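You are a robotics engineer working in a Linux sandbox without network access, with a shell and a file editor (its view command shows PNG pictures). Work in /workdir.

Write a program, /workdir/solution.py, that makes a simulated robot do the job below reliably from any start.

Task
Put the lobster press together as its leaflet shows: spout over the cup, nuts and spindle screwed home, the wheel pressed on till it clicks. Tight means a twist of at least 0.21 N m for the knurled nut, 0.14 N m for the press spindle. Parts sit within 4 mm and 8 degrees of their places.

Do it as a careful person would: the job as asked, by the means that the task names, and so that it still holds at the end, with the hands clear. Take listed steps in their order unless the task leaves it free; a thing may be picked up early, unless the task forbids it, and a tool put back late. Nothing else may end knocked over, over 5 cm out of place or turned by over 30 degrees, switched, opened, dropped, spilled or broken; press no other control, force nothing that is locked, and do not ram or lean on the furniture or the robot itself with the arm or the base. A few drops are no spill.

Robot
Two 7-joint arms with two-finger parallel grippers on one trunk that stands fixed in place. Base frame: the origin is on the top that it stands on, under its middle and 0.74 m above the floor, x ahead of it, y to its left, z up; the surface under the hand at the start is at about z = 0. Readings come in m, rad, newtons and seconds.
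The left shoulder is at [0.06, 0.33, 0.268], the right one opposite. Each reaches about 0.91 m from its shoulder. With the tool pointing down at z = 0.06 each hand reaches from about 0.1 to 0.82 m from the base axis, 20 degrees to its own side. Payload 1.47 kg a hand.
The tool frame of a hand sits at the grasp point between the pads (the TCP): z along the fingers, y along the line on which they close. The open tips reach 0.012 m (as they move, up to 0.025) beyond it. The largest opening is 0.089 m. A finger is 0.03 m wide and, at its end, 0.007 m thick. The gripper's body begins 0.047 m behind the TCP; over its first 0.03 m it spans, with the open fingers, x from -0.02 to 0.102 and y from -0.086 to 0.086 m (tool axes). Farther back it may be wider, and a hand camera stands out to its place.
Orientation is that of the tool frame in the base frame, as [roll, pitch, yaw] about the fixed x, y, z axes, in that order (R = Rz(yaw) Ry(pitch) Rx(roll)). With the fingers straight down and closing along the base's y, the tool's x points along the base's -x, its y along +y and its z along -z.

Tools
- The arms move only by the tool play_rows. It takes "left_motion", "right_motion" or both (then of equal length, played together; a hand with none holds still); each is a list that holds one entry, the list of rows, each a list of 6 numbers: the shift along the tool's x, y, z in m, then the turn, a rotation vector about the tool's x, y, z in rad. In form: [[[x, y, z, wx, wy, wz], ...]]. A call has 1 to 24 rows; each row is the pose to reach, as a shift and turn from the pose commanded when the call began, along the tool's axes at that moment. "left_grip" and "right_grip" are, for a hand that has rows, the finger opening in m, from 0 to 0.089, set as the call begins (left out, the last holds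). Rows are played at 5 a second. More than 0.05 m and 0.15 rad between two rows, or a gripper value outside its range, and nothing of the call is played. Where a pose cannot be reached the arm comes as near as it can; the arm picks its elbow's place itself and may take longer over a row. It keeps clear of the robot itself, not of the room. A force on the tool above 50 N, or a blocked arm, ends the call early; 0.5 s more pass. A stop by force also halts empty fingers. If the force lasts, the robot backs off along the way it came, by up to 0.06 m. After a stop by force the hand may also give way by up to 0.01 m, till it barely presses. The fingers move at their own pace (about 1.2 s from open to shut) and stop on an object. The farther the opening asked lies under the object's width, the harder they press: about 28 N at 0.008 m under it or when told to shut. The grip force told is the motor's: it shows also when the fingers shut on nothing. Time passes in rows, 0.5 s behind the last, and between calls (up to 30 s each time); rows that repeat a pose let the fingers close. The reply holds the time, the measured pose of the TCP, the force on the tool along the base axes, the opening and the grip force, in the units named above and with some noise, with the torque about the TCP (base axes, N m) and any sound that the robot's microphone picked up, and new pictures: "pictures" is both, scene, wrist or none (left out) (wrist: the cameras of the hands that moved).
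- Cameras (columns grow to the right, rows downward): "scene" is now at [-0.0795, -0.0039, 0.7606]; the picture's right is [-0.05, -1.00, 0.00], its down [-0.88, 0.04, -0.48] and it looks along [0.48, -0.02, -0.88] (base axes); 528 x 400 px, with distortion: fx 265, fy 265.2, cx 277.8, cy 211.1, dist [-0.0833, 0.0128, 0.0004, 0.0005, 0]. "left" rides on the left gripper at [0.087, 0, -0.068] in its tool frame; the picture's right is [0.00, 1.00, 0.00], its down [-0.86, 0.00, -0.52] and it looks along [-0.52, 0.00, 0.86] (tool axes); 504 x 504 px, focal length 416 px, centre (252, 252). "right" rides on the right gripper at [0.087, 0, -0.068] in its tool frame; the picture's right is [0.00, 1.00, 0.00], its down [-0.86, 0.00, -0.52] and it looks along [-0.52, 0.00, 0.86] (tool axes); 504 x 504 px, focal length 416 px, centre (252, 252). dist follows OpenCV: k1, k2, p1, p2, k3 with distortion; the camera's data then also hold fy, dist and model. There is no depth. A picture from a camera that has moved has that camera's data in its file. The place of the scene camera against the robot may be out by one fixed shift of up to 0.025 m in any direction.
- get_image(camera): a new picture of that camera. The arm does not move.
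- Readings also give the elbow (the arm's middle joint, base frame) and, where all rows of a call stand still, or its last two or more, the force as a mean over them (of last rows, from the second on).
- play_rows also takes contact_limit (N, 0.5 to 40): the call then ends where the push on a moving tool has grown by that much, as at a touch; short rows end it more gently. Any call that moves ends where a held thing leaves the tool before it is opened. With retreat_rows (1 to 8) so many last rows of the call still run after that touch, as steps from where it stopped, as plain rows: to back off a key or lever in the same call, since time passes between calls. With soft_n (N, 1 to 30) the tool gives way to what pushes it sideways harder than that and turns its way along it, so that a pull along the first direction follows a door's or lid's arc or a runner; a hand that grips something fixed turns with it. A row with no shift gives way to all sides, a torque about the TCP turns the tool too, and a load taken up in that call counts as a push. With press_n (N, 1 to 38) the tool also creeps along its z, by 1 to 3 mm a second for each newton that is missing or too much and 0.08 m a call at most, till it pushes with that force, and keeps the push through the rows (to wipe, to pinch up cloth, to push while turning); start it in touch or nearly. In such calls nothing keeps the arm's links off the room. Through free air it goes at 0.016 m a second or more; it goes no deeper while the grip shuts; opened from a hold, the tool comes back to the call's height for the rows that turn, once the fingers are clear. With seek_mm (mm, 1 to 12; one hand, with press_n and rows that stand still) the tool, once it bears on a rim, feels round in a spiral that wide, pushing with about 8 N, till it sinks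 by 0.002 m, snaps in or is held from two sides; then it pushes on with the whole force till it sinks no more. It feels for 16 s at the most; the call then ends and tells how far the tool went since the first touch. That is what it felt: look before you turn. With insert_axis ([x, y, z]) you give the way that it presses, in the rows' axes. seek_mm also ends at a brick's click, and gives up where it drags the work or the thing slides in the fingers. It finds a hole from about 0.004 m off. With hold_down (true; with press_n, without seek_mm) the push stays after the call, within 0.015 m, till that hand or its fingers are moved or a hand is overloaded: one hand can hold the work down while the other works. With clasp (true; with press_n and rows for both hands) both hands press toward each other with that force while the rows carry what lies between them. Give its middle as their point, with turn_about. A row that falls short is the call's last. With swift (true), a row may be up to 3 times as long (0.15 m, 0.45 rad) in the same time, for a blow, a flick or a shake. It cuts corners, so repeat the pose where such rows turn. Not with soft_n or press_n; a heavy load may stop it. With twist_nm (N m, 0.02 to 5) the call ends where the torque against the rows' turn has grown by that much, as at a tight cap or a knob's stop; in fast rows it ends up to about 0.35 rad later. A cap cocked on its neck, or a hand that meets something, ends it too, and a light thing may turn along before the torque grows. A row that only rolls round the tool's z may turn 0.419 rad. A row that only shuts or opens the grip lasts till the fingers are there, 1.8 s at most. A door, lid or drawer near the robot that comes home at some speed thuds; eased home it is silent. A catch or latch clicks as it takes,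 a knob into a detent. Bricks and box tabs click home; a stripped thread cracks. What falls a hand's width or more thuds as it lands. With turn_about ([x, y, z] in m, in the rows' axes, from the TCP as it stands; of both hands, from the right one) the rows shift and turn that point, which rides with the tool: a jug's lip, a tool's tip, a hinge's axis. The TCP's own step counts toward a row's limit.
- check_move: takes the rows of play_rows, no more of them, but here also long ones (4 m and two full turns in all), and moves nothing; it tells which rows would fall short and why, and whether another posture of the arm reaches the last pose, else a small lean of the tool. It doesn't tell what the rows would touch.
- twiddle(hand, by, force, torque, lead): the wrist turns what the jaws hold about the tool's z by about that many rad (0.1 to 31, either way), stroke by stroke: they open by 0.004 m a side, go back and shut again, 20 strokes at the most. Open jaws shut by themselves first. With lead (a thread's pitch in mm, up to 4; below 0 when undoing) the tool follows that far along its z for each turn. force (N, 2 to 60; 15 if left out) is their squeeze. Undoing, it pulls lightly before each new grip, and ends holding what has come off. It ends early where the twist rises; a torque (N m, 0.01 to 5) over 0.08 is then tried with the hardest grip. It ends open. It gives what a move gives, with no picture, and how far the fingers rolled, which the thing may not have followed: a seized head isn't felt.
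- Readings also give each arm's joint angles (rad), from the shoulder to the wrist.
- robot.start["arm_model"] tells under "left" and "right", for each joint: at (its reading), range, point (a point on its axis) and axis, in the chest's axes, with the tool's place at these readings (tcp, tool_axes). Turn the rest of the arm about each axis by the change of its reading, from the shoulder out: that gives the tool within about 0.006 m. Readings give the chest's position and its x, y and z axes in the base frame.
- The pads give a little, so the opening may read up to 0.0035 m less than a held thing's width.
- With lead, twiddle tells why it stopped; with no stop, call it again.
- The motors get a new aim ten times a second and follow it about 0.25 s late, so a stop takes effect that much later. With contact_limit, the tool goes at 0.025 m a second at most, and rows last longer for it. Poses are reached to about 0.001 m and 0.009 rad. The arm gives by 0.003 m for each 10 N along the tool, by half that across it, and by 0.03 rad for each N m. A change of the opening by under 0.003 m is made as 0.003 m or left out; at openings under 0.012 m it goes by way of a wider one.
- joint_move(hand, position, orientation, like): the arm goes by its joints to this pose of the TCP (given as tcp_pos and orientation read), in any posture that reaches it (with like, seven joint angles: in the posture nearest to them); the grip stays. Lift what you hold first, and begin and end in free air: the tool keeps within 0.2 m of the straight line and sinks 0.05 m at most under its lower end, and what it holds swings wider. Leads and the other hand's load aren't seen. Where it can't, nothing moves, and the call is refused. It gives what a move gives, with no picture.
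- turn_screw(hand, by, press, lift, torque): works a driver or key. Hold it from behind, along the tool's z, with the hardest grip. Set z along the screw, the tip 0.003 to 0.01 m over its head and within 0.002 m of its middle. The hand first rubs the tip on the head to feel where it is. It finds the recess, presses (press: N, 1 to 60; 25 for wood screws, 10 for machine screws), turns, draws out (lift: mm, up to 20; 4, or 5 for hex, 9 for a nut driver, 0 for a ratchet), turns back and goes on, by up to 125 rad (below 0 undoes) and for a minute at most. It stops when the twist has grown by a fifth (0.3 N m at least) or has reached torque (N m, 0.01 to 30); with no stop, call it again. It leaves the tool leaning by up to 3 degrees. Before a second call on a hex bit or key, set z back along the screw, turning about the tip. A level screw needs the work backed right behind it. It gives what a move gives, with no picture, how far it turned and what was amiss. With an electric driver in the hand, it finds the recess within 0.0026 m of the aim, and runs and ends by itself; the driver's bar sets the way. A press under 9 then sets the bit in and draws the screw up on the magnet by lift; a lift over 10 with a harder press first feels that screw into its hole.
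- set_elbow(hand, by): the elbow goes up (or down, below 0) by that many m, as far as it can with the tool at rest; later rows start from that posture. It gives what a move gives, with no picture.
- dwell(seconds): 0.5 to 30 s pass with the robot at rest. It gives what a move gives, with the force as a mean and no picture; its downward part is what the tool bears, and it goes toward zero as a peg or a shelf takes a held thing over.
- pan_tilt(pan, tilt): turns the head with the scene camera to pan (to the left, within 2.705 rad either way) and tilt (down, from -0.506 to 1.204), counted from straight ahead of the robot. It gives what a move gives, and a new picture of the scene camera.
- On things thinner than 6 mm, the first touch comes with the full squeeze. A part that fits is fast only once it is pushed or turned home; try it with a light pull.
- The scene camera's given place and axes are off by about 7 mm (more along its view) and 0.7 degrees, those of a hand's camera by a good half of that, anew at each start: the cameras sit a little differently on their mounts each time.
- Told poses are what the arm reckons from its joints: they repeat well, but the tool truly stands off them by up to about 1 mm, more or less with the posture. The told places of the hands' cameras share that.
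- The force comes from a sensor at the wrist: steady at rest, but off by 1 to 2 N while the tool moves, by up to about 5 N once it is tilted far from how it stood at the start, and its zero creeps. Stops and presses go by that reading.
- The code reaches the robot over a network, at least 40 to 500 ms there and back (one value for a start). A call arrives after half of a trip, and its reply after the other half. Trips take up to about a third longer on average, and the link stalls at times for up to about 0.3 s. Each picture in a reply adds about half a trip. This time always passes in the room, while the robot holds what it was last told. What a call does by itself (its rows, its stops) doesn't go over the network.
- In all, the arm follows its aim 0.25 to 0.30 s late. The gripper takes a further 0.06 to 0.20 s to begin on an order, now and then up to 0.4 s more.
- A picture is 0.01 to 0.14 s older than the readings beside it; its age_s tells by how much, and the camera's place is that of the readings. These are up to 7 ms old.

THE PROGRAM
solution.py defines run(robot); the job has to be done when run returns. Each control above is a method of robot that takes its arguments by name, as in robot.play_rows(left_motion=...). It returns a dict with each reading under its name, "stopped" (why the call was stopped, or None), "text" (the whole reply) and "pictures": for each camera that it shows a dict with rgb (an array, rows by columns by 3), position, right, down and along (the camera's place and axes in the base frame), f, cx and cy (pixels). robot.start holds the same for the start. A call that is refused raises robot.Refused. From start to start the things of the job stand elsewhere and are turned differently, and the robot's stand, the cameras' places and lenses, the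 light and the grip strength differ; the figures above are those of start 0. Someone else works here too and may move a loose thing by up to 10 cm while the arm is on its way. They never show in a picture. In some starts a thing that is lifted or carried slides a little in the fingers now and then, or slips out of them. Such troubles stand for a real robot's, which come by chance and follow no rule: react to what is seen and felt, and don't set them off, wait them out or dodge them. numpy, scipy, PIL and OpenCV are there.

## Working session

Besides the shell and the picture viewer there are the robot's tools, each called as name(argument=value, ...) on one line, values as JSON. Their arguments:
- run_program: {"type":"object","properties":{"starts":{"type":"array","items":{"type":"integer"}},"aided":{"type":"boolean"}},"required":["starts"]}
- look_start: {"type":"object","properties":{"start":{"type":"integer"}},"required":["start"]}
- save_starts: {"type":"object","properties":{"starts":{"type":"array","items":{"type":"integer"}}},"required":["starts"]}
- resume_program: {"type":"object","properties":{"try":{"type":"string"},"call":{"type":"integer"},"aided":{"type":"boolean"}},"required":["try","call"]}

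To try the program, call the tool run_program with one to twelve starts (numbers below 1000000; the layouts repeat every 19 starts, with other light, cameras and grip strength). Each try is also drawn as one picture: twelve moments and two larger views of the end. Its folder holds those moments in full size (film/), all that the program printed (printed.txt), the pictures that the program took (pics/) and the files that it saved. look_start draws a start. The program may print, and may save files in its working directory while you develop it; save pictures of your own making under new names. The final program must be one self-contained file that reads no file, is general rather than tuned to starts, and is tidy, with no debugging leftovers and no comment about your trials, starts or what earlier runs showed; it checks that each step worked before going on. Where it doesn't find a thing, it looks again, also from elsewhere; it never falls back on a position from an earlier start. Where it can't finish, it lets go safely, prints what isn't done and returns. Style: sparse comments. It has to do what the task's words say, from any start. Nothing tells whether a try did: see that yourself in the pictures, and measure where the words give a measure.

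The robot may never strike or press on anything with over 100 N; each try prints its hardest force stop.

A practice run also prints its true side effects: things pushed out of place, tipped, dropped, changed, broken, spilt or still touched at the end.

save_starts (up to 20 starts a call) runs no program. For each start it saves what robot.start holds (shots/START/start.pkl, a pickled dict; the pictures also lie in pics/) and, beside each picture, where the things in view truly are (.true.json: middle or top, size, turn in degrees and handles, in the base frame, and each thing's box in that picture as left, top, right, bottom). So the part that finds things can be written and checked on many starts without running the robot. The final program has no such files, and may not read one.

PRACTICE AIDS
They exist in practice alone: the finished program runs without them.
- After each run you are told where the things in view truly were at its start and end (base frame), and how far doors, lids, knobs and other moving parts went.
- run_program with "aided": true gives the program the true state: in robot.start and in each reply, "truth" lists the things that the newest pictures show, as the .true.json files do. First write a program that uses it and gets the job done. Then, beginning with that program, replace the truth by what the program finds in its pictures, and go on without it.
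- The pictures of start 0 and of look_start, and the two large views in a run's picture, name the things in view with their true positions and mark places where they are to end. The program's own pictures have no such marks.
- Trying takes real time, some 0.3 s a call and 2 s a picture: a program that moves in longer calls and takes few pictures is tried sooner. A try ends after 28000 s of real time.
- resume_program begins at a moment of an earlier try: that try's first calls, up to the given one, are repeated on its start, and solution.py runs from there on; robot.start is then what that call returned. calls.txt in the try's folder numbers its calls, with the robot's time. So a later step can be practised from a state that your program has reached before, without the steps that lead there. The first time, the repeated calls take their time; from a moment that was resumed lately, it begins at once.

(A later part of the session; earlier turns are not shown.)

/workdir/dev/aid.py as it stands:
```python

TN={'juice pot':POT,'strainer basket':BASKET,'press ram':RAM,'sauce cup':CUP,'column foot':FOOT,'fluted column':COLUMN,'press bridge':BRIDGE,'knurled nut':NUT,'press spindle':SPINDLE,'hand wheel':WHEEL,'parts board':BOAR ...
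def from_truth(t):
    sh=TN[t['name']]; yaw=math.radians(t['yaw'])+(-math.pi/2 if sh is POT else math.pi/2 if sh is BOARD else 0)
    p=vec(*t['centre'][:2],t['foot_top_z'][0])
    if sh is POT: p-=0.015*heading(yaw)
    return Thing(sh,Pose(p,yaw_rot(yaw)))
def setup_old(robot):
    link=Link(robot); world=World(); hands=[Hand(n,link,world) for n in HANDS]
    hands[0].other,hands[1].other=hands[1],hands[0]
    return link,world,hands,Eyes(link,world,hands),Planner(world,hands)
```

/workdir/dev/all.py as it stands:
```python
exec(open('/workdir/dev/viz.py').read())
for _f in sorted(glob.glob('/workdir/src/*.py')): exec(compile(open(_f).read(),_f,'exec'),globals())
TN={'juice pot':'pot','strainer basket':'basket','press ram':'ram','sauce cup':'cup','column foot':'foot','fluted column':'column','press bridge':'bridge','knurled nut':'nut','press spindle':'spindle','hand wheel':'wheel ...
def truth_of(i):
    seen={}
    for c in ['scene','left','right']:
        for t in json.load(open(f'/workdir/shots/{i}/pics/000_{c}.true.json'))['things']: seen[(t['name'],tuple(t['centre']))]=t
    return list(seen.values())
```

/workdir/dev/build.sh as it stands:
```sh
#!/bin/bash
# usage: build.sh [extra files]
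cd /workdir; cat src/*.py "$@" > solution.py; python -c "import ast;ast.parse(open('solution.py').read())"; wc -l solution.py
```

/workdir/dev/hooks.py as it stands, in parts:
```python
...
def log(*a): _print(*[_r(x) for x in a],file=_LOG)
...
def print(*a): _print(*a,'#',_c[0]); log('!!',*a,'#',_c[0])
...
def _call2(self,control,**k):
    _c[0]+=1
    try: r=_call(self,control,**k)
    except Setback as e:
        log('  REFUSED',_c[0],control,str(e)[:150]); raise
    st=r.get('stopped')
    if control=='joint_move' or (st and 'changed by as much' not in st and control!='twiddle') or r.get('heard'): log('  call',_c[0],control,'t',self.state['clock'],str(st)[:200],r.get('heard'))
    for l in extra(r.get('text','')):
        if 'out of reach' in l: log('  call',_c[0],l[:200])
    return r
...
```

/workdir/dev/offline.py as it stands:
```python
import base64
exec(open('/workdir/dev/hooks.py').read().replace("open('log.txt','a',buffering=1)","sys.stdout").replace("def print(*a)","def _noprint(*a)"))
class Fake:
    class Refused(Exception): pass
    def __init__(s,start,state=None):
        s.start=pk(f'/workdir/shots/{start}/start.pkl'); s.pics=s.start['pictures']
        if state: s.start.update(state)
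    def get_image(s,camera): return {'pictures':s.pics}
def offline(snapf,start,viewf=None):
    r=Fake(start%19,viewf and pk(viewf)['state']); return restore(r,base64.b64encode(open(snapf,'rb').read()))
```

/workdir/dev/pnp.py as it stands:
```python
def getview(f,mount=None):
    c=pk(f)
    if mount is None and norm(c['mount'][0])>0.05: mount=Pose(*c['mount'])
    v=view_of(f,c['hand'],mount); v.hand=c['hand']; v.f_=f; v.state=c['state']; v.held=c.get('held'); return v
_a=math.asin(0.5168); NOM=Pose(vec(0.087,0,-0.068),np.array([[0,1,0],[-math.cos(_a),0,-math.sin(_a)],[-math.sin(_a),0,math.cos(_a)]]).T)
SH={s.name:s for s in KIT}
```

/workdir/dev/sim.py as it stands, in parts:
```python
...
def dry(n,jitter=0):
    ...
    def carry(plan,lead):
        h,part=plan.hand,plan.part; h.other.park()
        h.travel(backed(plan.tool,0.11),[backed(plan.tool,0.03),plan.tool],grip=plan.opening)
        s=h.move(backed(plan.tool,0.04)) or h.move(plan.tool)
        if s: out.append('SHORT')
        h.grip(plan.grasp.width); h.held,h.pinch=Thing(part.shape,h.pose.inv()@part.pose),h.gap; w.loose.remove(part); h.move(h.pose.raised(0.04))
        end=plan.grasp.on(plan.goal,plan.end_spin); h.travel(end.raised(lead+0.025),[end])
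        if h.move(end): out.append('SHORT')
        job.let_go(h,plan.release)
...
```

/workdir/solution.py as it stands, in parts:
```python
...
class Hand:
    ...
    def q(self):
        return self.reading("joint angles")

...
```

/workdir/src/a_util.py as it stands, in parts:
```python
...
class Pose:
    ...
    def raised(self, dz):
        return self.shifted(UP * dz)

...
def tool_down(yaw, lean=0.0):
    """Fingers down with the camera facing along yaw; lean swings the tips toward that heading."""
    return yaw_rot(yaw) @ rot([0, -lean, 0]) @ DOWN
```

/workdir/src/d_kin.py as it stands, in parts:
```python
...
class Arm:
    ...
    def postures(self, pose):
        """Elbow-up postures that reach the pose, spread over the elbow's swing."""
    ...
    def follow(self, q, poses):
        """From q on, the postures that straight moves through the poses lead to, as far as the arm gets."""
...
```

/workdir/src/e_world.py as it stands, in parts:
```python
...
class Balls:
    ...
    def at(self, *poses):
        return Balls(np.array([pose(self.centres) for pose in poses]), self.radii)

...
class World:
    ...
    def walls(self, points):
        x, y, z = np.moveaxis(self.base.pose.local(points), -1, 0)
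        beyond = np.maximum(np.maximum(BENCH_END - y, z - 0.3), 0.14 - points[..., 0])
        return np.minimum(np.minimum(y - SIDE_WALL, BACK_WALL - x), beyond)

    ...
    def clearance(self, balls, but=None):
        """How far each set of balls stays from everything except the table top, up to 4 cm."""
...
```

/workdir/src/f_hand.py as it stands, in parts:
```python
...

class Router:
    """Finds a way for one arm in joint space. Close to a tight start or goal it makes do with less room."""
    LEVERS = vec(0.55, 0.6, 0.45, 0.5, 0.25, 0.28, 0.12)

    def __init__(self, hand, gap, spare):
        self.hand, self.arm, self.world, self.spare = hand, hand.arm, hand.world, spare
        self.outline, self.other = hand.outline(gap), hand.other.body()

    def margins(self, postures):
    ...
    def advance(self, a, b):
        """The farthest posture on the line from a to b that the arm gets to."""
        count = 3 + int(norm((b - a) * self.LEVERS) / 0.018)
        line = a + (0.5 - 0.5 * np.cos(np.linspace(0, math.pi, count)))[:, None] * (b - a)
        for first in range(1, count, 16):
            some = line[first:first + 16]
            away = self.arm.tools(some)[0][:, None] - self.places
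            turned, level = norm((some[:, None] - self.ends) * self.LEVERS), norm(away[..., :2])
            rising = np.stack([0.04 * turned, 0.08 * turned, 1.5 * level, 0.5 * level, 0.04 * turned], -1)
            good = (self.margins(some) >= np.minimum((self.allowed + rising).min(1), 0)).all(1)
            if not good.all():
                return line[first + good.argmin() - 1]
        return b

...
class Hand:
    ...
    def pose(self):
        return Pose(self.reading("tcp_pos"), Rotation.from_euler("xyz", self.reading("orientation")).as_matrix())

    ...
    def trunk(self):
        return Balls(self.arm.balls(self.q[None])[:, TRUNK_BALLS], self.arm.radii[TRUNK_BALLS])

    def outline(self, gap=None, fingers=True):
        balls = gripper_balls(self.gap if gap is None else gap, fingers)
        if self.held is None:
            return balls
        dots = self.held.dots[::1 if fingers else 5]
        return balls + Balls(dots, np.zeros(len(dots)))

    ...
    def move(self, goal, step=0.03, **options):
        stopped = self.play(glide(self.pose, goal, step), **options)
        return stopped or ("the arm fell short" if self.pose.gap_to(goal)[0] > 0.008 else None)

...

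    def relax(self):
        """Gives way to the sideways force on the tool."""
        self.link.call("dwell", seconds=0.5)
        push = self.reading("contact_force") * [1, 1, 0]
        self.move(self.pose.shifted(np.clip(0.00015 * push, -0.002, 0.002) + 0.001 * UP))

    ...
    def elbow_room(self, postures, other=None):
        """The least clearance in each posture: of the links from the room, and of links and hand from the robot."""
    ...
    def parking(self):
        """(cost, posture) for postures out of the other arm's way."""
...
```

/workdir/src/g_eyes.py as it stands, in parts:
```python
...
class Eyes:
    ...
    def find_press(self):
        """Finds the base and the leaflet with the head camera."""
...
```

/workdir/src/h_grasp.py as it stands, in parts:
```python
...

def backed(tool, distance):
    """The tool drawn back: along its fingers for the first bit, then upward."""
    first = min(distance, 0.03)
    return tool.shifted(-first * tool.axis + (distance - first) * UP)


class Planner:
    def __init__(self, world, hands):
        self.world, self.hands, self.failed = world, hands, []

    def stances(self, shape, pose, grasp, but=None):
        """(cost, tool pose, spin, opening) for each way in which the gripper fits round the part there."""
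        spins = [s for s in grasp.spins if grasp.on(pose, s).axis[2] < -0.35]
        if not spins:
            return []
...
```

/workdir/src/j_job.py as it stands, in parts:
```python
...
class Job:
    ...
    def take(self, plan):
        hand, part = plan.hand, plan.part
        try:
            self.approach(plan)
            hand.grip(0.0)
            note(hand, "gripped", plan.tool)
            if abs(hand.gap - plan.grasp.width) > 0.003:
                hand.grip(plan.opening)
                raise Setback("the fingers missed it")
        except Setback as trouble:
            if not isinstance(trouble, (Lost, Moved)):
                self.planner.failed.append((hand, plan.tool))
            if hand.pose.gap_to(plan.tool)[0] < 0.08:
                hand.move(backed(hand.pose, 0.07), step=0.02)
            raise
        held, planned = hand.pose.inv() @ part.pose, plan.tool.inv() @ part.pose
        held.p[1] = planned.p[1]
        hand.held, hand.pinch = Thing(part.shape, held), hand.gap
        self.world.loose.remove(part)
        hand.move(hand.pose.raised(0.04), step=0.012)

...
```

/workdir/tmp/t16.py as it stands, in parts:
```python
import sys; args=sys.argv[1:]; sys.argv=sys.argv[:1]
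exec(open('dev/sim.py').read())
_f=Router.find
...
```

```bash
cd /workdir && python - <<'E'
def sub(f,a,b,n=1):
    s=open(f).read(); assert s.count(a)>=1,(f,a); open(f,'w').write(s.replace(a,b) if n==0 else s.replace(a,b,n))
sub('src/f_hand.py','1.5 * level, 0.5 * level','0.25 * level, 0.5 * level')
sub('src/f_hand.py','''    def relax(self):''','''    def lift(self):
        """Takes a load straight up, or back along the fingers where something overhangs."""
        def room(pose):
            path = self.arm.follow(self.q, [pose])
            return min(self.world.clearance(self.outline().at(pose))[0], self.elbow_room(path)[-1], 0.004 * len(path) - 0.004)

        self.move(max(self.pose.raised(0.04), backed(self.pose, 0.04), key=room), step=0.012)

    def relax(self):''')
s=open('src/h_grasp.py').read(); a=s.index('def backed('); b=s.index('class Planner:'); t=s[a:b]; open('src/h_grasp.py','w').write(s[:a]+s[b:])
sub('src/f_hand.py','class Router:',t+'class Router:')
sub('src/j_job.py','hand.move(hand.pose.raised(0.04), step=0.012)','hand.lift()')
sub('dev/sim.py','h.move(h.pose.raised(0.04))','h.lift()')
E
(python dev/sim.py 2 16 1 3 4 6 7 > tmp/o1.txt 2>&1 &  python dev/sim.py 9 10 11 13 14 15 18 > tmp/o2.txt 2>&1; wait); cat tmp/o1.txt tmp/o2.txt
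```

```text
2 0 cup l2.3 l0.6; pot l0.4; bask r1.0; ram l0.4; foot l3.3 l0.6; foot r1.6 STAGE foot r3.3 l0.6 <rrt 0.3s 3> 11s; colu r0.2 <rrt 0.1s 3>; colu r0.2;; nut r0.0 <rrt 0.3s 3>; nut r2.4;; whee r2.9 l0.6; 36 132 18.1 cpu 30
16 0 cup r1.6; pot l0.2; bask l1.4; ram r0.6; foot r3.3 l0.8 <rrt 0.3s 4>; foot r4.6 l0.3 STAGE foot l3.4 l0.6 <rrt 0.3s 3> 11s; colu r0.3 <rrt 0.2s 3>; colu r0.2; brid r2.4 l0.6 <rrt 0.2s 3>; nut l0.5 <rrt 0.1s 3>; nut r2.8 l0.8; spin r0.0; whee l2.1 l0.6 <rrt 0.4s 4>; 51 162 23.3 cpu 44
1 0 cup l0.9; pot l0.7; bask l0.4; ram l1.2; foot l3.3 l0.6 <rrt 0.2s 3>; foot l3.3 l0.6; colu r0.3 <rrt 0.1s 3>; colu r0.2; brid l2.3 l0.6 <rrt 0.2s 4>; nut l0.8 <rrt 0.3s 3>; nut l1.8; spin r2.6 l1.0 <rrt 0.3s 3>; whee r0.7; 41 145 19.4 cpu 21
3 0 cup r1.1; pot l0.7 <rrt 0.2s 3>; bask l0.6; ram l1.1; foot l3.2 l0.6 <rrt 0.2s 3>; foot l3.6 l0.6 <rrt 0.2s 3>; colu r0.3 <rrt 0.2s 3>; colu r0.2; brid l0.9; nut r0.2 <rrt 0.5s 3>; nut r0.8; spin l1.8 l0.3; whee r2.2 l0.3; 45 148 21.1 cpu 23
4 0 [early spindle r3.0] cup r2.3 l0.6; pot l0.6 <rrt 0.2s 3>; bask l0.4; ram l0.2; foot l3.5 l0.6 <rrt 0.1s 4>; foot l3.8 l0.6 <rrt 0.4s 3>; colu r0.3 <rrt 0.1s 3>; colu r0.2; brid l1.1; nut r1.0 <rrt 0.2s 3>; nut r4.3 l1.0 <rrt 0.0s 3>; spin r2.3 l1.0; whee r0.2; 46 159 22.8 cpu 43
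6 0 cup l0.4; pot l0.3 <rrt 0.1s 3>; bask l0.4; ram r0.8; foot l3.5 l0.6; foot r2.5 STAGE foot l3.5 l0.6 <rrt 0.1s 3> 12s; colu r0.3 <rrt 0.2s 3>; colu r0.2; brid l1.8; nut l1.3 <rrt 0.6s 3>;; spin r0.3; whee r0.2; 44 146 20.2 cpu 28
7 0 cup r0.8; pot l0.4 <rrt 0.4s 3>; bask l0.5; ram l0.5; foot l3.2 l0.6; foot l3.8 l0.6 <rrt 0.4s 4>; colu r0.3 <rrt 0.1s 3>; colu r0.2; brid r1.2; nut l0.4 <rrt 0.3s 3>; nut l0.1; spin r0.2; whee r0.3; 43 145 19.2 cpu 16
9 0 [early ram l1.1] cup r1.9 <rrt 0.2s 3> <rrt 0.2s 3>; pot l0.4; bask r1.7 <rrt 0.1s 3>; ram l0.4; foot l0.5 STAGE foot l3.4 l0.6 11s;; colu r0.3 <rrt 0.3s 4>; colu r0.2; brid l2.5 l0.3 <rrt 0.1s 3> <rrt 0.5s 3>; nut l1.0 <rrt 0.6s 3>; FAIL nut can't be grasped where it seems to be 41 120 18.9 cpu 53
10 0 cup r2.2 l0.3; pot l0.2; bask l0.4; ram l1.6; foot r3.6 l0.6 <rrt 0.2s 3>; foot l0.4 STAGE <rrt 0.4s 3> foot l3.2 l0.6 <rrt 0.1s 3> 11s; colu l0.5 <rrt 0.1s 3>; colu l0.6; brid l1.7; nut l0.4 <rrt 0.7s 3>; nut l0.7 <rrt 0.2s 3> <rrt 0.2s 3>; spin l0.3; whee r1.2 <rrt 0.2s 3>; 47 163 24.2 cpu 30
11 0 cup l1.8; pot l1.2; bask l0.4; ram l1.8 l0.6; foot l3.4 l0.6 <rrt 0.1s 3>; foot r3.8 l0.6; colu r0.3 <rrt 1.7s 4> <rrt 0.3s 3>; colu r0.2; brid l1.7; nut l1.7 <rrt 0.2s 3>; nut l2.0 l0.6; spin l1.6 l0.3; whee r0.3; 40 147 20.6 cpu 30
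13 0 [early column r0.2] cup l1.1; pot l0.2;; ram r0.5; foot r3.2 l0.6; foot r3.7 l0.6 <rrt 0.1s 3>; colu r0.3 <rrt 0.1s 3>; colu r0.3; brid l1.0 <rrt 0.7s 5> <rrt 1.4s 3>; nut l0.0 <rrt 0.3s 3>; FAIL nut can't be grasped where it seems to be 33 104 13.5 cpu 37
14 0 cup l2.8 l0.3; pot l0.1; bask l0.4; ram l1.0; foot l3.3 l0.6 <rrt 0.1s 3>; foot l3.0 l0.3 STAGE foot l3.5 l0.6 11s; colu r0.3 <rrt 0.4s 3>; colu r0.3; brid l0.9; nut l0.3 <rrt 0.3s 3>; nut l2.7 l0.6; spin l0.3; whee r0.8; 40 157 20.9 cpu 37
15 0 [early foot r0.8] [early foot l0.5] [early nut l0.8] [early nut l0.0] cup l0.8; pot l0.1; bask l0.4; ram l2.2 l0.6; foot l3.3 l0.6 <rrt 0.1s 3>; foot l3.5 l0.6 <rrt 0.2s 3>; colu r0.3 <rrt 0.2s 3>; colu r0.2; nut l0.2 STAGE <rrt 0.2s 4> FAIL bridge can't be grasped where it seems to be 39 142 17.3 cpu 61
18 0 cup l0.6; pot l0.3; bask r0.8; ram l1.5; foot r3.3 l0.6; foot r3.7 l0.6; colu r0.2 <rrt 0.1s 3>; colu r0.2; brid r2.2 l0.6 <rrt 0.1s 3>; nut l0.6 <rrt 0.5s 4>; nut r0.6; spin r2.4 l0.3; whee r0.2; 42 143 19.6 cpu 19
```

```bash
cd /workdir && python - <<'E'
s=open('dev/hooks.py').read()
s=s.replace("if control=='joint_move' or (st","if (st")
s+='''_swing=Hand.swing_to
def _swing2(self,q):
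    r=_swing(self,q)
    if r or np.abs(self.q-q).max()>0.05: log('  swing',_c[0],r,(self.q-q))
    return r
Hand.swing_to=_swing2
_travel=Hand.travel
def _travel2(self,*a,**k):
    t0=time.process_time(); _travel(self,*a,**k); room=self.elbow_room(self.q[None])[0]
    if room<0.008 or time.process_time()-t0>4: log('  travel',_c[0],'room',room*1000,'cpu',time.process_time()-t0)
Hand.travel=_travel2
'''
open('dev/hooks.py','w').write(s)
E
dev/build.sh dev/hooks.py
```

```text
2214 solution.py
```

run_program(starts=[5,8,9,12,16], aided=true)

```text
start 5: the program ran to its end; ended at 1347 s after 491 calls; force stops 0; side effects: none; picture: runs/023_start5/film.png
truly, at the start (base frame, m): juice pot middle [0.429, -0.01, 0.033], turned -72.0 degrees; strainer basket middle [0.348, 0.153, 0.041], turned 45.0 degrees; press ram middle [0.231, -0.111, 0.049], turned -124.0 degrees; sauce cup middle [0.175, -0.019, 0.016], turned 162.0 degrees; column foot middle [0.454, -0.343, 0.013], turned 122.0 degrees; fluted column middle [0.461, -0.393, 0.058], turned -93.0 degrees; column foot middle [0.26, -0.656, 0.009], turned -148.0 degrees; fluted column middle [0.458, -0.453, 0.058], turned -93.0 degrees; press bridge middle [0.166, -0.518, 0.009], turned -92.0 degrees; knurled nut middle [0.213, -0.322, 0.013], turned 156.0 degrees; knurled nut middle [0.299, -0.503, 0.021], turned -53.0 degrees; press spindle middle [0.224, -0.202, 0.029], turned 144.0 degrees; hand wheel middle [0.49, -0.577, 0.02], turned -115.0 degrees; lobster press leaflet middle [0.621, -0.156, 0.133], turned -90.0 degrees; parts board middle [0.377, -0.469, 0.019], turned -93.0 degrees
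truly, at the end (base frame, m): juice pot middle [0.371, -0.196, 0.053], turned -90.0 degrees; strainer basket middle [0.385, -0.196, 0.065], turned 54.0 degrees; press ram middle [0.386, -0.196, 0.077], turned -123.0 degrees; sauce cup middle [0.303, -0.196, 0.036], turned 123.0 degrees; column foot middle [0.386, -0.277, 0.029], turned -38.0 degrees; fluted column middle [0.386, -0.116, 0.088], turned -93.0 degrees; column foot middle [0.387, -0.116, 0.029], turned -149.0 degrees; fluted column middle [0.386, -0.276, 0.088], turned -94.0 degrees; press bridge middle [0.387, -0.196, 0.147], turned 90.0 degrees; knurled nut middle [0.386, -0.276, 0.168], turned 175.0 degrees; knurled nut middle [0.386, -0.116, 0.168], turned -70.0 degrees; press spindle middle [0.387, -0.196, 0.157], turned 107.0 degrees; hand wheel middle [0.387, -0.196, 0.185], turned -90.0 degrees; parts board middle [0.377, -0.469, 0.019], turned -93.0 degrees; spinach layer middle [0.314, 0.54, 0.013], turned -90.0 degrees
The foot: the foot had to be set down elsewhere first. # 156
The bridge: doesn't go into its place. # 293
The wheel: slipped out of the fingers. # 455
The press is put together. # 491

start 8: the program ran to its end; ended at 36 s after 15 calls; force stops 0; side effects: none; picture: runs/023_start8/film.png
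truly, at the start (base frame, m): juice pot middle [0.348, 0.274, 0.033], turned 18.0 degrees; strainer basket middle [0.352, 0.436, 0.041], turned -67.0 degrees; press ram middle [0.218, 0.399, 0.049], turned 106.0 degrees; sauce cup middle [0.126, 0.214, 0.016], turned 148.0 degrees; column foot middle [0.121, -0.095, 0.009], turned 87.0 degrees; fluted column middle [0.396, -0.078, 0.058], turned -90.0 degrees; column foot middle [0.321, -0.021, 0.009], turned -77.0 degrees; fluted column middle [0.396, -0.138, 0.058], turned -90.0 degrees; press bridge middle [0.164, -0.252, 0.009], turned -75.0 degrees; knurled nut middle [0.132, 0.049, 0.013], turned 166.0 degrees; knurled nut middle [0.278, -0.329, 0.013], turned -172.0 degrees; press spindle middle [0.188, 0.074, 0.029], turned -27.0 degrees; hand wheel middle [0.393, -0.234, 0.022], turned 112.0 degrees; lobster press leaflet middle [0.557, 0.073, 0.133], turned -89.0 degrees; parts board middle [0.316, -0.158, 0.019], turned -90.0 degrees
truly, at the end (base frame, m): juice pot middle [0.348, 0.274, 0.033], turned 18.0 degrees; strainer basket middle [0.352, 0.436, 0.041], turned -67.0 degrees; press ram middle [0.218, 0.399, 0.049], turned 106.0 degrees; sauce cup middle [0.126, 0.214, 0.016], turned 148.0 degrees; column foot middle [0.121, -0.095, 0.009], turned 87.0 degrees; fluted column middle [0.396, -0.078, 0.058], turned -90.0 degrees; column foot middle [0.321, -0.021, 0.009], turned -77.0 degrees; fluted column middle [0.396, -0.138, 0.058], turned -90.0 degrees; press bridge middle [0.164, -0.252, 0.009], turned -75.0 degrees; knurled nut middle [0.132, 0.049, 0.013], turned 166.0 degrees; knurled nut middle [0.278, -0.329, 0.013], turned -172.0 degrees; press spindle middle [0.188, 0.074, 0.029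], turned -27.0 degrees; hand wheel middle [0.393, -0.234, 0.022], turned 112.0 degrees
Giving up: the press doesn't look as expected. # 14
Not done: cup, pot, basket, ram, foot, foot, column, column, bridge, nut, nut, spindle, wheel. # 15

start 9: the program ran to its end; ended at 5 s after 1 calls; force stops 0; side effects: none; picture: runs/023_start9/film.png
truly, at the start (base frame, m): juice pot middle [0.372, 0.355, 0.033], turned -131.0 degrees; strainer basket middle [0.233, 0.303, 0.041], turned 0.0 degrees; press ram middle [0.062, 0.111, 0.049], turned 147.0 degrees; sauce cup middle [0.225, 0.215, 0.016], turned -134.0 degrees; fluted column middle [0.346, -0.128, 0.058], turned -90.0 degrees; column foot middle [0.364, -0.021, 0.009], turned -105.0 degrees; fluted column middle [0.346, -0.188, 0.058], turned -90.0 degrees; press bridge middle [0.186, -0.185, 0.017], turned -69.0 degrees; knurled nut middle [0.152, 0.07, 0.013], turned 91.0 degrees; knurled nut middle [0.102, -0.112, 0.013], turned 58.0 degrees; press spindle middle [0.047, -0.22, 0.029], turned 160.0 degrees; hand wheel middle [0.495, -0.302, 0.014], turned 106.0 degrees; lobster press leaflet middle [0.521, 0.013, 0.133], turned -92.0 degrees; parts board middle [0.266, -0.208, 0.019], turned -90.0 degrees
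truly, at the end (base frame, m): juice pot middle [0.372, 0.355, 0.033], turned -131.0 degrees; strainer basket middle [0.233, 0.303, 0.041], turned 0.0 degrees; press ram middle [0.062, 0.111, 0.049], turned 147.0 degrees; sauce cup middle [0.225, 0.215, 0.016], turned -134.0 degrees; fluted column middle [0.346, -0.128, 0.058], turned -90.0 degrees; column foot middle [0.364, -0.021, 0.009], turned -105.0 degrees; fluted column middle [0.346, -0.188, 0.058], turned -90.0 degrees; press bridge middle [0.186, -0.185, 0.017], turned -69.0 degrees; knurled nut middle [0.152, 0.07, 0.013], turned 91.0 degrees; knurled nut middle [0.102, -0.112, 0.013], turned 58.0 degrees; press spindle middle [0.047, -0.22, 0.029], turned 160.0 degrees; hand wheel middle [0.495, -0.302, 0.014], turned 106.0 degrees; lobster press leaflet middle [0.521, 0.013, 0.133], turned -92.0 degrees; parts board middle [0.266, -0.208, 0.019], turned -90.0 degrees
Giving up: it is out of reach. # 0
Not done: cup, pot, basket, ram, foot, foot, column, column, bridge, nut, nut, spindle, wheel. # 1

start 12: the program ran to its end; ended at 674 s after 343 calls; force stops 0; side effects: none; picture: runs/023_start12/film.png
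truly, at the start (base frame, m): juice pot middle [0.281, 0.189, 0.033], turned 90.0 degrees; strainer basket middle [0.403, 0.323, 0.041], turned -60.0 degrees; press ram middle [0.201, 0.344, 0.049], turned -96.0 degrees; sauce cup middle [0.06, 0.182, 0.016], turned -81.0 degrees; column foot middle [0.269, -0.309, 0.017], turned 3.0 degrees; fluted column middle [0.335, -0.17, 0.058], turned -90.0 degrees; column foot middle [0.25, -0.45, 0.009], turned 104.0 degrees; fluted column middle [0.335, -0.23, 0.058], turned -90.0 degrees; press bridge middle [0.169, -0.25, 0.017], turned -90.0 degrees; knurled nut middle [0.226, -0.22, 0.021], turned -138.0 degrees; knurled nut middle [0.058, -0.215, 0.013], turned 136.0 degrees; press spindle middle [0.392, -0.005, 0.029], turned 153.0 degrees; hand wheel middle [0.375, -0.332, 0.02], turned 71.0 degrees; lobster press leaflet middle [0.529, -0.028, 0.133], turned -89.0 degrees; parts board middle [0.255, -0.25, 0.019], turned -90.0 degrees
truly, at the end (base frame, m): juice pot middle [0.271, 0.004, 0.053], turned -87.0 degrees; strainer basket middle [0.286, 0.003, 0.065], turned -80.0 degrees; press ram middle [0.286, 0.003, 0.077], turned -106.0 degrees; sauce cup middle [0.204, 0.004, 0.036], turned -21.0 degrees; column foot middle [0.286, 0.085, 0.029], turned 133.0 degrees; fluted column middle [0.335, -0.17, 0.058], turned -90.0 degrees; column foot middle [0.43, -0.34, 0.009], turned -164.0 degrees; fluted column middle [0.335, -0.23, 0.058], turned -90.0 degrees; press bridge middle [0.169, -0.25, 0.017], turned -90.0 degrees; knurled nut middle [0.226, -0.22, 0.021], turned -138.0 degrees; knurled nut middle [0.058, -0.215, 0.013], turned 136.0 degrees; press spindle middle [0.392, -0.005, 0.029], turned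 153.0 degrees; hand wheel middle [0.25, 0.26, 0.014], turned 60.0 degrees
The foot: it is out of reach. # 148
The foot: it is out of reach. # 167
The foot: it is out of reach. # 186
The foot: the wheel had to be set down elsewhere first. # 214
The foot: can't be grasped where it seems to be. # 214
The foot: it is out of reach. # 229
The foot: it is out of reach. # 248
The foot: it is out of reach. # 269
The foot: can't be grasped where it seems to be. # 279
The foot: it is out of reach. # 294
The foot: it is out of reach. # 313
The foot: it is out of reach. # 332
Giving up: the foot could not be put in place. # 332
Not done: foot, column, column, bridge, nut, nut, spindle, wheel. # 343

start 16: the program ran to its end; ended at 1373 s after 439 calls; force stops 0; side effects: none; picture: runs/023_start16/film.png
truly, at the start (base frame, m): juice pot middle [0.365, 0.155, 0.033], turned -70.0 degrees; strainer basket middle [0.292, 0.348, 0.041], turned -56.0 degrees; press ram middle [0.226, 0.108, 0.049], turned -165.0 degrees; sauce cup middle [0.076, 0.111, 0.016], turned -125.0 degrees; column foot middle [0.416, -0.032, 0.009], turned -5.0 degrees; fluted column middle [0.419, -0.278, 0.058], turned -89.0 degrees; column foot middle [0.445, -0.38, 0.017], turned -96.0 degrees; fluted column middle [0.42, -0.338, 0.058], turned -89.0 degrees; press bridge middle [0.179, -0.42, 0.014], turned 6.0 degrees; knurled nut middle [0.329, -0.181, 0.013], turned 24.0 degrees; knurled nut middle [0.267, -0.197, 0.013], turned -111.0 degrees; press spindle middle [0.497, -0.279, 0.029], turned 100.0 degrees; hand wheel middle [0.082, -0.176, 0.014], turned 83.0 degrees; parts board middle [0.34, -0.359, 0.019], turned -89.0 degrees; lobster press leaflet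 middle [0.573, -0.031, 0.133], turned -90.0 degrees
truly, at the end (base frame, m): juice pot middle [0.322, -0.045, 0.053], turned -90.0 degrees; strainer basket middle [0.336, -0.045, 0.065], turned -45.0 degrees; press ram middle [0.335, -0.045, 0.077], turned -164.0 degrees; sauce cup middle [0.253, -0.046, 0.036], turned 179.0 degrees; column foot middle [0.336, -0.127, 0.029], turned -35.0 degrees; fluted column middle [0.336, 0.034, 0.088], turned -82.0 degrees; column foot middle [0.336, 0.035, 0.029], turned 24.0 degrees; fluted column middle [0.336, -0.126, 0.088], turned -89.0 degrees; press bridge middle [0.336, -0.047, 0.147], turned 90.0 degrees; knurled nut middle [0.336, -0.126, 0.168], turned 2.0 degrees; knurled nut middle [0.336, 0.034, 0.168], turned -129.0 degrees; press spindle middle [0.336, -0.047, 0.157], turned 63.0 degrees; hand wheel middle [0.336, -0.047, 0.185], turned 90.0 degrees; parts board middle [0.34, -0.359, 0.019], turned -89.0 degrees
The cup: the arm took another posture. # 27
The ram: the arm took another posture. # 100
The ram: is no longer where it was. # 103
The foot: the foot had to be set down elsewhere first. # 171
The column: lies otherwise than it seemed. # 200
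The column: lies otherwise than it seemed. # 205
The column: lies otherwise than it seemed. # 207
The column: lies otherwise than it seemed. # 232
The column: lies otherwise than it seemed. # 234
The column: lies otherwise than it seemed. # 236
The column: lies otherwise than it seemed. # 241
The column: lies otherwise than it seemed. # 243
The column: lies otherwise than it seemed. # 248
The press is put together. # 439
```

```bash
cd /workdir; for s in 5 8 12 16; do echo == $s; grep -E "swing|travel|REFUSED|  call" runs/023_start$s/log.txt | cut -c1-200 | head -24; done; echo; grep -n -A12 "== column" runs/023_start16/log.txt | grep -E "==|confirm|!!" | cut -c1-160
```

```text
== 5
  swing 77 None [-0.0374, -0.0001, 0.054, 0.0024, -0.0245, -0.0028, 0.0145]
  swing 90 None [-0.1243, -0.0029, 0.1259, 0.0069, -0.0061, -0.0086, 0.0068]
  swing 123 the arm took another posture [-0.2311, -0.0046, 0.2373, -0.0027, -0.0123, 0.0055, 0.0098]
  swing 124 None [0.1902, 0.0018, -0.1924, 0.002, 0.0054, -0.0031, -0.0019]
  swing 138 None [0.0646, -0.001, -0.0628, -0.0014, -0.0088, 0.0013, 0.0057]
  swing 295 None [0.1018, -0.0026, -0.1018, 0.0003, 0.0063, -0.0015, -0.0028]
  swing 410 None [-0.101, 0.1105, 0.0167, 0.0167, 0.046, -0.1139, -0.0789]
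  swing 420 None [-0.0572, 0.0066, 0.0496, 0.0035, 0.0255, -0.0074, -0.0247]
  swing 431 None [-0.0626, 0.0072, 0.0545, 0.0027, 0.0262, -0.0062, -0.0277]
  call 455 play_rows t 1281.5 stopped in row 6 (right hand): the held thing left the tool; the commanded pose is now the measured one None
  swing 457 None [0.0508, 0.0013, -0.063, -0.0009, 0.0169, 0.0009, -0.0102]
  swing 460 None [0.0686, 0.0012, -0.072, -0.0004, 0.0069, 0.0006, 0.0004]
  call 489 play_rows t 1342.3 None snap
== 8
  swing 4 None [-0.0513, -0.0018, 0.047, 0.0011, 0.0071, -0.0011, -0.0026]
  swing 6 None [-0.0685, 0.0009, 0.061, -0.0041, 0.0121, 0.0043, -0.0069]
  swing 11 None [-0.0596, -0.0012, 0.059, 0.0001, 0.0061, 0.001, -0.0026]
== 12
  swing 4 None [-0.0613, 0.0003, 0.058, -0.001, 0.0071, 0.0021, -0.0068]
  swing 6 None [-0.0889, -0.0038, 0.075, 0.0026, 0.0211, -0.0004, -0.0183]
  swing 15 None [0.0435, -0.0073, -0.068, -0.002, 0.0331, -0.0021, -0.0223]
  swing 34 None [-0.0566, -0.0026, 0.0566, 0.0016, 0.0008, -0.0014, -0.0014]
  swing 57 None [-0.1125, 0.0026, 0.101, -0.0037, 0.0159, 0.0044, -0.0109]
  swing 114 None [0.0827, 0.0019, -0.075, -0.0036, -0.0099, 0.0032, 0.0141]
  swing 197 None [0.074, -0.0054, -0.0721, 0.0043, -0.0156, -0.0038, 0.0113]
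  swing 221 None [-0.1001, -0.0002, 0.1015, 0.0002, 0.0138, -0.0073, -0.0086]
  swing 284 None [-0.0689, 0.0009, 0.063, -0.0004, 0.014, -0.0022, -0.0062]
  swing 286 None [0.0671, -0.0015, -0.071, 0.0037, 0.0133, -0.0003, -0.0109]
== 16
  swing 5 None [-0.0442, 0.0042, 0.05, 0.0004, -0.0085, 0.0012, 0.0027]
  swing 7 None [0.0948, -0.0059, -0.102, 0.0049, 0.0108, -0.0066, -0.0046]
  swing 10 None [-0.0538, -0.0048, 0.05, 0.001, 0.0076, 0.0015, -0.0075]
  swing 18 None [0.1076, 0.0063, -0.1015, -0.0037, -0.01, 0.0056, 0.0155]
  swing 25 the arm took another posture [-0.2697, 0.0078, 0.2686, -0.0005, -0.0135, 0.0008, 0.0125]
  swing 26 the arm took another posture [-0.2687, 0.0058, 0.2686, -0.0005, -0.0135, 0.0008, 0.0125]
  swing 27 the arm took another posture [-0.2687, 0.0058, 0.2686, -0.0005, -0.0135, 0.0008, 0.0125]
  swing 28 None [0.0816, 0.0064, -0.076, -0.0017, -0.004, 0.0005, 0.0057]
  swing 30 None [0.0646, -0.0423, -0.0569, -0.0077, -0.0556, 0.0407, 0.0546]
  swing 40 None [-0.0821, 0.0023, 0.0753, 0.0044, 0.0148, -0.0061, -0.0128]
  swing 62 None [0.0547, 0.0028, -0.0541, -0.0035, -0.0011, 0.0014, 0.0014]
  swing 98 the arm took another posture [-0.2293, 0.0036, 0.229, -0.0053, -0.0045, 0.0051, 0.007]
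  swing 99 the arm took another posture [-0.2273, 0.0036, 0.229, -0.0053, -0.0045, 0.0051, 0.007]
  swing 100 the arm took another posture [-0.2273, 0.0036, 0.229, -0.0053, -0.0045, 0.0051, 0.007]
  swing 101 None [-0.1289, -0.0008, 0.1267, -0.0002, -0.0015, -0.0019, 0.0016]
  swing 107 None [-0.0824, -0.0048, 0.073, -0.0033, 0.015, 0.0055, -0.0178]
  swing 109 None [-0.1258, -0.001, 0.125, 0.0006, 0.0015, -0.0019, -0.0014]
  swing 141 the arm took another posture [-0.2052, -0.0017, 0.2038, 0.0017, 0.0027, 0.0002, -0.0053]
  swing 154 None [-0.0606, -0.0003, 0.0675, -0.0007, -0.0068, 0.0006, 0.007]
  swing 164 None [-0.0355, -0.0051, 0.0511, 0.0109, -0.0285, -0.0153, 0.0145]
  swing 174 None [0.0591, -0.005, -0.0622, 0.0013, 0.0115, -0.0058, -0.0107]
  swing 185 None [0.0309, -0.0104, -0.0789, 0.0008, 0.0488, -0.0112, -0.0266]
  swing 217 None [-0.0541, 0.0009, 0.0531, 0.0018, 0.0029, -0.0029, -0.0041]
  call 287 play_rows t 604.2 stopped in row 4 (right hand): it sank and bears again, or is held from two sides; the commanded pose is now the measured one None

98:== column right cost 0.318 lean 0.0 True # 195
99-   confirm [0.5, -4.0, -1.4] 0.758 0.049 0.892 41
100-!! The column: lies otherwise than it seemed. # 200
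101:== column right cost 0.172 lean 0.0 True # 200
102-   confirm [0.4481, 0.3392, 0.0655] 0.759 0.041 0.892 42
103-   confirm [-0.1, 2.6, 1.3] 0.685 0.001 1.0 43
104-!! The column: lies otherwise than it seemed. # 205
105:== column right cost 0.169 lean 0.0 True # 205
106-   confirm [-0.4, -3.4, -1.4] 0.738 0.056 0.892 44
107-!! The column: lies otherwise than it seemed. # 207
108:== column right cost 0.173 lean 0.0 True # 207
109-   confirm [0.4448, 0.1158, -0.23] 0.774 0.049 0.892 45
110-   confirm [0.1, 1.1, 0.8] 0.755 0.033 0.896 46
119:== column right cost 0.168 lean 0.0 True # 230
120-   confirm [0.6, -2.9, -1.2] 0.774 0.041 0.892 49
121-!! The column: lies otherwise than it seemed. # 232
122:== column right cost 0.171 lean 0.0 True # 232
123-   confirm [-0.3, 2.7, 1.1] 0.718 0.0 1.0 50
124-!! The column: lies otherwise than it seemed. # 234
125:== column right cost 0.169 lean 0.0 True # 234
126-   confirm [0.3, -2.6, -1.4] 0.761 0.038 0.892 51
127-!! The column: lies otherwise than it seemed. # 236
128:== column right cost 0.171 lean 0.0 True # 236
129-   confirm [-0.1612, -0.1612, 0.285] 0.772 0.043 0.892 52
130-   confirm [-0.3, 2.7, 1.1] 0.713 0.001 1.0 53
131-!! The column: lies otherwise than it seemed. # 241
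132:== column right cost 0.169 lean 0.0 True # 241
133-   confirm [0.3, -2.7, -1.4] 0.767 0.045 0.892 54
134-!! The column: lies otherwise than it seemed. # 243
135:== column right cost 0.171 lean 0.0 True # 243
136-   confirm [-0.0401, -0.0969, 0.1713] 0.768 0.039 0.892 55
137-   confirm [-0.1, 2.7, 1.4] 0.694 0.001 1.0 56
138-!! The column: lies otherwise than it seemed. # 248
139:== column right cost 0.17 lean 0.0 True # 248
140-   confirm [-0.0665, -0.0444, -0.198] 0.719 0.0 1.0 57
141-   confirm [0.1449, 0.1803, 0.245] 0.706 0.001 1.0 58
149-== bridge right cost 2.42 lean 0.6 True # 269
150-   confirm [-2.1, -0.8, -1.3] 0.775 0.05 0.641 61
151-   confirm [0.6413, 0.3138, 0.38] 0.681 0.061 0.767 62
```

```bash
cd /workdir && for s in 5 8 9 12 16; do ls -l --time-style=full-iso runs/023_start$s/{solution.py,log.txt,v001.pkl,film.png} 2>/dev/null | awk '{print $7,$9}' | cut -c1-8,19-; done; for s in 1 2 4; do ls -l --time-style=full-iso runs/021_start$s/{solution.py,log.txt,v001.pkl} | awk '{print $7,$9}' | cut -c1-8,19-; done; awk '{n[$4]++} END{for(k in n) print k,n[k]}' runs/023_start5/calls.txt; cat tmp/v.py; cat runs/023_start8/log.txt | cut -c1-200
```

```text
00:00:00 runs/023_start5/film.png
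13:08:42 runs/023_start5/log.txt
12:41:10 runs/023_start5/solution.py
12:41:18 runs/023_start5/v001.pkl
00:00:00 runs/023_start8/film.png
12:41:35 runs/023_start8/log.txt
12:40:53 runs/023_start8/solution.py
12:41:04 runs/023_start8/v001.pkl
00:00:00 runs/023_start9/film.png
12:41:02 runs/023_start9/log.txt
12:40:53 runs/023_start9/solution.py
00:00:00 runs/023_start12/film.png
12:54:36 runs/023_start12/log.txt
12:40:53 runs/023_start12/solution.py
12:41:03 runs/023_start12/v001.pkl
00:00:00 runs/023_start16/film.png
13:08:48 runs/023_start16/log.txt
12:40:53 runs/023_start16/solution.py
12:41:05 runs/023_start16/v001.pkl
12:07:02 runs/021_start1/log.txt
11:32:16 runs/021_start1/solution.py
11:32:28 runs/021_start1/v001.pkl
12:07:26 runs/021_start2/log.txt
11:32:40 runs/021_start2/solution.py
11:32:50 runs/021_start2/v001.pkl
12:02:50 runs/021_start4/log.txt
11:32:40 runs/021_start4/solution.py
11:32:54 runs/021_start4/v001.pkl
get_image 78
joint_move 64
twiddle 12
dwell 12
play_rows 325
# usage: v.py run n1 n2 ... : shows views with the held part (as planned) overlaid
exec(open('dev/data.py').read())
S={s.name:s for s in KIT}
def getview(run,n):
    c=pk(f'runs/{run}/v{n:03d}.pkl'); s=c['state']; hand=c['hand']
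    tool=Pose(s[hand+'_tcp_pos'],Rotation.from_euler('xyz',s[hand+'_orientation']).as_matrix()); mount=Pose(*c['mount'])
    v=View(c,tool@mount); v.mount_on(tool,mount,s[hand+'_finger_gap']); v.n=n; v.truth=c.get('truth'); v.state=s; v.hand=hand
    v.held=c.get('held') and Thing(S[c['held'][0]],tool@Pose(*c['held'][1:])); v.cover=[]
    return v
if __name__=='__main__' and len(sys.argv)>2:
    ims=[]
    for n in sys.argv[2:]:
        v=getview(sys.argv[1],int(n)); im=overlay(v,[v.held] if v.held else [],sc=1.0); cv2.putText(im,n,(3,14),0,0.5,(0,255,255),1); ims.append(im)
    montage(ims,min(3,len(ims)))
  swing 4 None [-0.0513, -0.0018, 0.047, 0.0011, 0.0071, -0.0011, -0.0026]
  swing 6 None [-0.0685, 0.0009, 0.061, -0.0041, 0.0121, 0.0043, -0.0069]
  swing 11 None [-0.0596, -0.0012, 0.059, 0.0001, 0.0061, 0.001, -0.0026]
!! Giving up: the press doesn't look as expected. # 14
!! Not done: cup, pot, basket, ram, foot, foot, column, column, bridge, nut, nut, spindle, wheel. # 15
```

```bash
cd /workdir && cat > tmp/t17.py <<'E'
exec(open('dev/data.py').read())
for n in range(19):
    r=Fake(n); job=Job(r); job.link.call=lambda *a,**k: 1/0; job.eyes.find_press(); w=job.world
    print(n,w.base.pose.p.round(3),round(w.base.pose.yaw,3),[[round(c,2) for c,q in h.parking()] for h in job.hands])
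E
python tmp/t17.py
```

```text
0 [0.371 0.055 0.   ] -0.005 [[np.float64(0.0), np.float64(0.0), np.float64(0.0), np.float64(0.0), np.float64(0.0), np.float64(0.0)], [np.float64(0.06), np.float64(0.06), np.float64(0.06), np.float64(0.06), np.float64(0.05), np.float64(0.05)]]
1 [0.386 0.104 0.   ] 0.011 [[np.float64(0.0), np.float64(0.0), np.float64(0.0), np.float64(0.0), np.float64(0.0), np.float64(0.0)], [np.float64(0.24), np.float64(0.24), np.float64(0.24), np.float64(0.24), np.float64(0.24), np.float64(0.24)]]
2 [ 0.365 -0.187  0.   ] -0.005 [[np.float64(0.0), np.float64(0.0), np.float64(0.0), np.float64(0.0), np.float64(0.0), np.float64(0.0)], [np.float64(0.0), np.float64(0.0), np.float64(0.0), np.float64(0.0), np.float64(0.0), np.float64(0.0)]]
3 [ 0.381  0.066 -0.   ] 0.015 [[np.float64(0.0), np.float64(0.0), np.float64(0.0), np.float64(0.0), np.float64(0.0), np.float64(0.0)], [np.float64(0.06), np.float64(0.06), np.float64(0.06), np.float64(0.06), np.float64(0.06), np.float64(0.06)]]
4 [ 0.408 -0.06   0.   ] 0.002 [[np.float64(0.0), np.float64(0.0), np.float64(0.0), np.float64(0.0), np.float64(0.0), np.float64(0.0)], [np.float64(0.0), np.float64(0.0), np.float64(0.0), np.float64(0.0), np.float64(0.0), np.float64(0.0)]]
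5 [ 0.401 -0.184  0.   ] 0.01 [[np.float64(0.0), np.float64(0.0), np.float64(0.0), np.float64(0.0), np.float64(0.0), np.float64(0.0)], [np.float64(0.0), np.float64(0.0), np.float64(0.0), np.float64(0.0), np.float64(0.0), np.float64(0.0)]]
6 [ 0.376 -0.005  0.   ] 0.001 [[np.float64(0.0), np.float64(0.0), np.float64(0.0), np.float64(0.0), np.float64(0.0), np.float64(0.0)], [np.float64(0.0), np.float64(0.0), np.float64(0.0), np.float64(0.0), np.float64(0.0), np.float64(0.0)]]
7 [ 0.411 -0.052  0.   ] 0.004 [[np.float64(0.0), np.float64(0.0), np.float64(0.0), np.float64(0.0), np.float64(0.0), np.float64(0.0)], [np.float64(0.0), np.float64(0.0), np.float64(0.0), np.float64(0.0), np.float64(0.0), np.float64(0.0)]]
8 [0.355 0.084 0.   ] 0.012 [[np.float64(0.0), np.float64(0.0), np.float64(0.0), np.float64(0.0), np.float64(0.0), np.float64(0.0)], [np.float64(0.18), np.float64(0.18), np.float64(0.18), np.float64(0.18), np.float64(0.18), np.float64(0.18)]]
9 [0.274 0.065 0.   ] -0.013 [[np.float64(0.0), np.float64(0.0), np.float64(0.0), np.float64(0.0), np.float64(0.0), np.float64(0.0)], []]
10 [0.395 0.125 0.   ] -0.008 [[np.float64(0.0), np.float64(0.0), np.float64(0.0), np.float64(0.0), np.float64(0.0), np.float64(0.0)], [np.float64(0.3), np.float64(0.3), np.float64(0.3), np.float64(0.3), np.float64(0.3), np.float64(0.3)]]
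11 [0.402 0.107 0.   ] -0.014 [[np.float64(0.0), np.float64(0.0), np.float64(0.0), np.float64(0.0), np.float64(0.0), np.float64(0.0)], [np.float64(0.3), np.float64(0.3), np.float64(0.3), np.float64(0.3), np.float64(0.3), np.float64(0.3)]]
12 [0.273 0.014 0.   ] 0.002 [[np.float64(0.0), np.float64(0.0), np.float64(0.0), np.float64(0.0)], [np.float64(0.0), np.float64(0.0), np.float64(0.0), np.float64(0.0), np.float64(0.0), np.float64(0.0)]]
13 [0.383 0.077 0.   ] -0.0 [[np.float64(0.0), np.float64(0.0), np.float64(0.0), np.float64(0.0), np.float64(0.0), np.float64(0.0)], [np.float64(0.17), np.float64(0.17), np.float64(0.17), np.float64(0.17), np.float64(0.16), np.float64(0.16)]]
14 [0.322 0.121 0.   ] -0.009 [[np.float64(0.0), np.float64(0.0), np.float64(0.0), np.float64(0.0), np.float64(0.0), np.float64(0.0)], [np.float64(0.3), np.float64(0.3), np.float64(0.3), np.float64(0.3), np.float64(0.3), np.float64(0.3)]]
15 [ 0.382  0.117 -0.   ] 0.001 [[np.float64(0.0), np.float64(0.0), np.float64(0.0), np.float64(0.0), np.float64(0.0), np.float64(0.0)], [np.float64(0.3), np.float64(0.3), np.float64(0.3), np.float64(0.3), np.float64(0.3), np.float64(0.3)]]
16 [ 0.341 -0.048  0.   ] 0.008 [[np.float64(0.0), np.float64(0.0), np.float64(0.0), np.float64(0.0), np.float64(0.0), np.float64(0.0)], [np.float64(0.0), np.float64(0.0), np.float64(0.0), np.float64(0.0), np.float64(0.0), np.float64(0.0)]]
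17 [ 0.324 -0.005  0.   ] -0.002 [[np.float64(0.0), np.float64(0.0), np.float64(0.0), np.float64(0.0), np.float64(0.0), np.float64(0.0)], [np.float64(0.0), np.float64(0.0), np.float64(0.0), np.float64(0.0), np.float64(0.0), np.float64(0.0)]]
18 [ 0.387 -0.08  -0.   ] 0.003 [[np.float64(0.0), np.float64(0.0), np.float64(0.0), np.float64(0.0), np.float64(0.0), np.float64(0.0)], [np.float64(0.0), np.float64(0.0), np.float64(0.0), np.float64(0.0), np.float64(0.0), np.float64(0.0)]]
```

```bash
cd /workdir && cat > tmp/t17.py <<'E'
exec(open('dev/data.py').read())
r=Fake(9); job=Job(r); job.link.call=lambda *a,**k: 1/0; job.eyes.find_press(); w=job.world; h=job.hands[1]
pose=Pose((h.arm.foot[0]+0.42,0.065-0.595+0.19,0.41),tool_down(-1.6)); print(pose.p,h.arm.foot,w.clearance(h.outline().at(pose)),w.walls(pose.p),w.leaflet.pose.p)
print(h.elbow_room(h.arm.postures(pose),h.other.trunk()))
E
python tmp/t17.py; python tmp/v.py 023_start8 1 2 3 4 5 6 2>&1 | tail -1; ls runs/023_start8
```

```text
[ 0.48 -0.34  0.41] [ 0.06   -0.3301  0.    ] [0.01495939] 0.14891450524308406 [0.4157205  0.02525969 0.        ]
[-0.0546388  -0.0221006  -0.00474429  0.00766615  0.01794516  0.02743449
  0.03707888  0.04        0.04        0.04        0.04      ]
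calls.txt
film
film.png
log.txt
pics
printed.txt
solution.py
v001.pkl
v002.pkl
v003.pkl
v004.pkl
v005.pkl
v006.pkl
```

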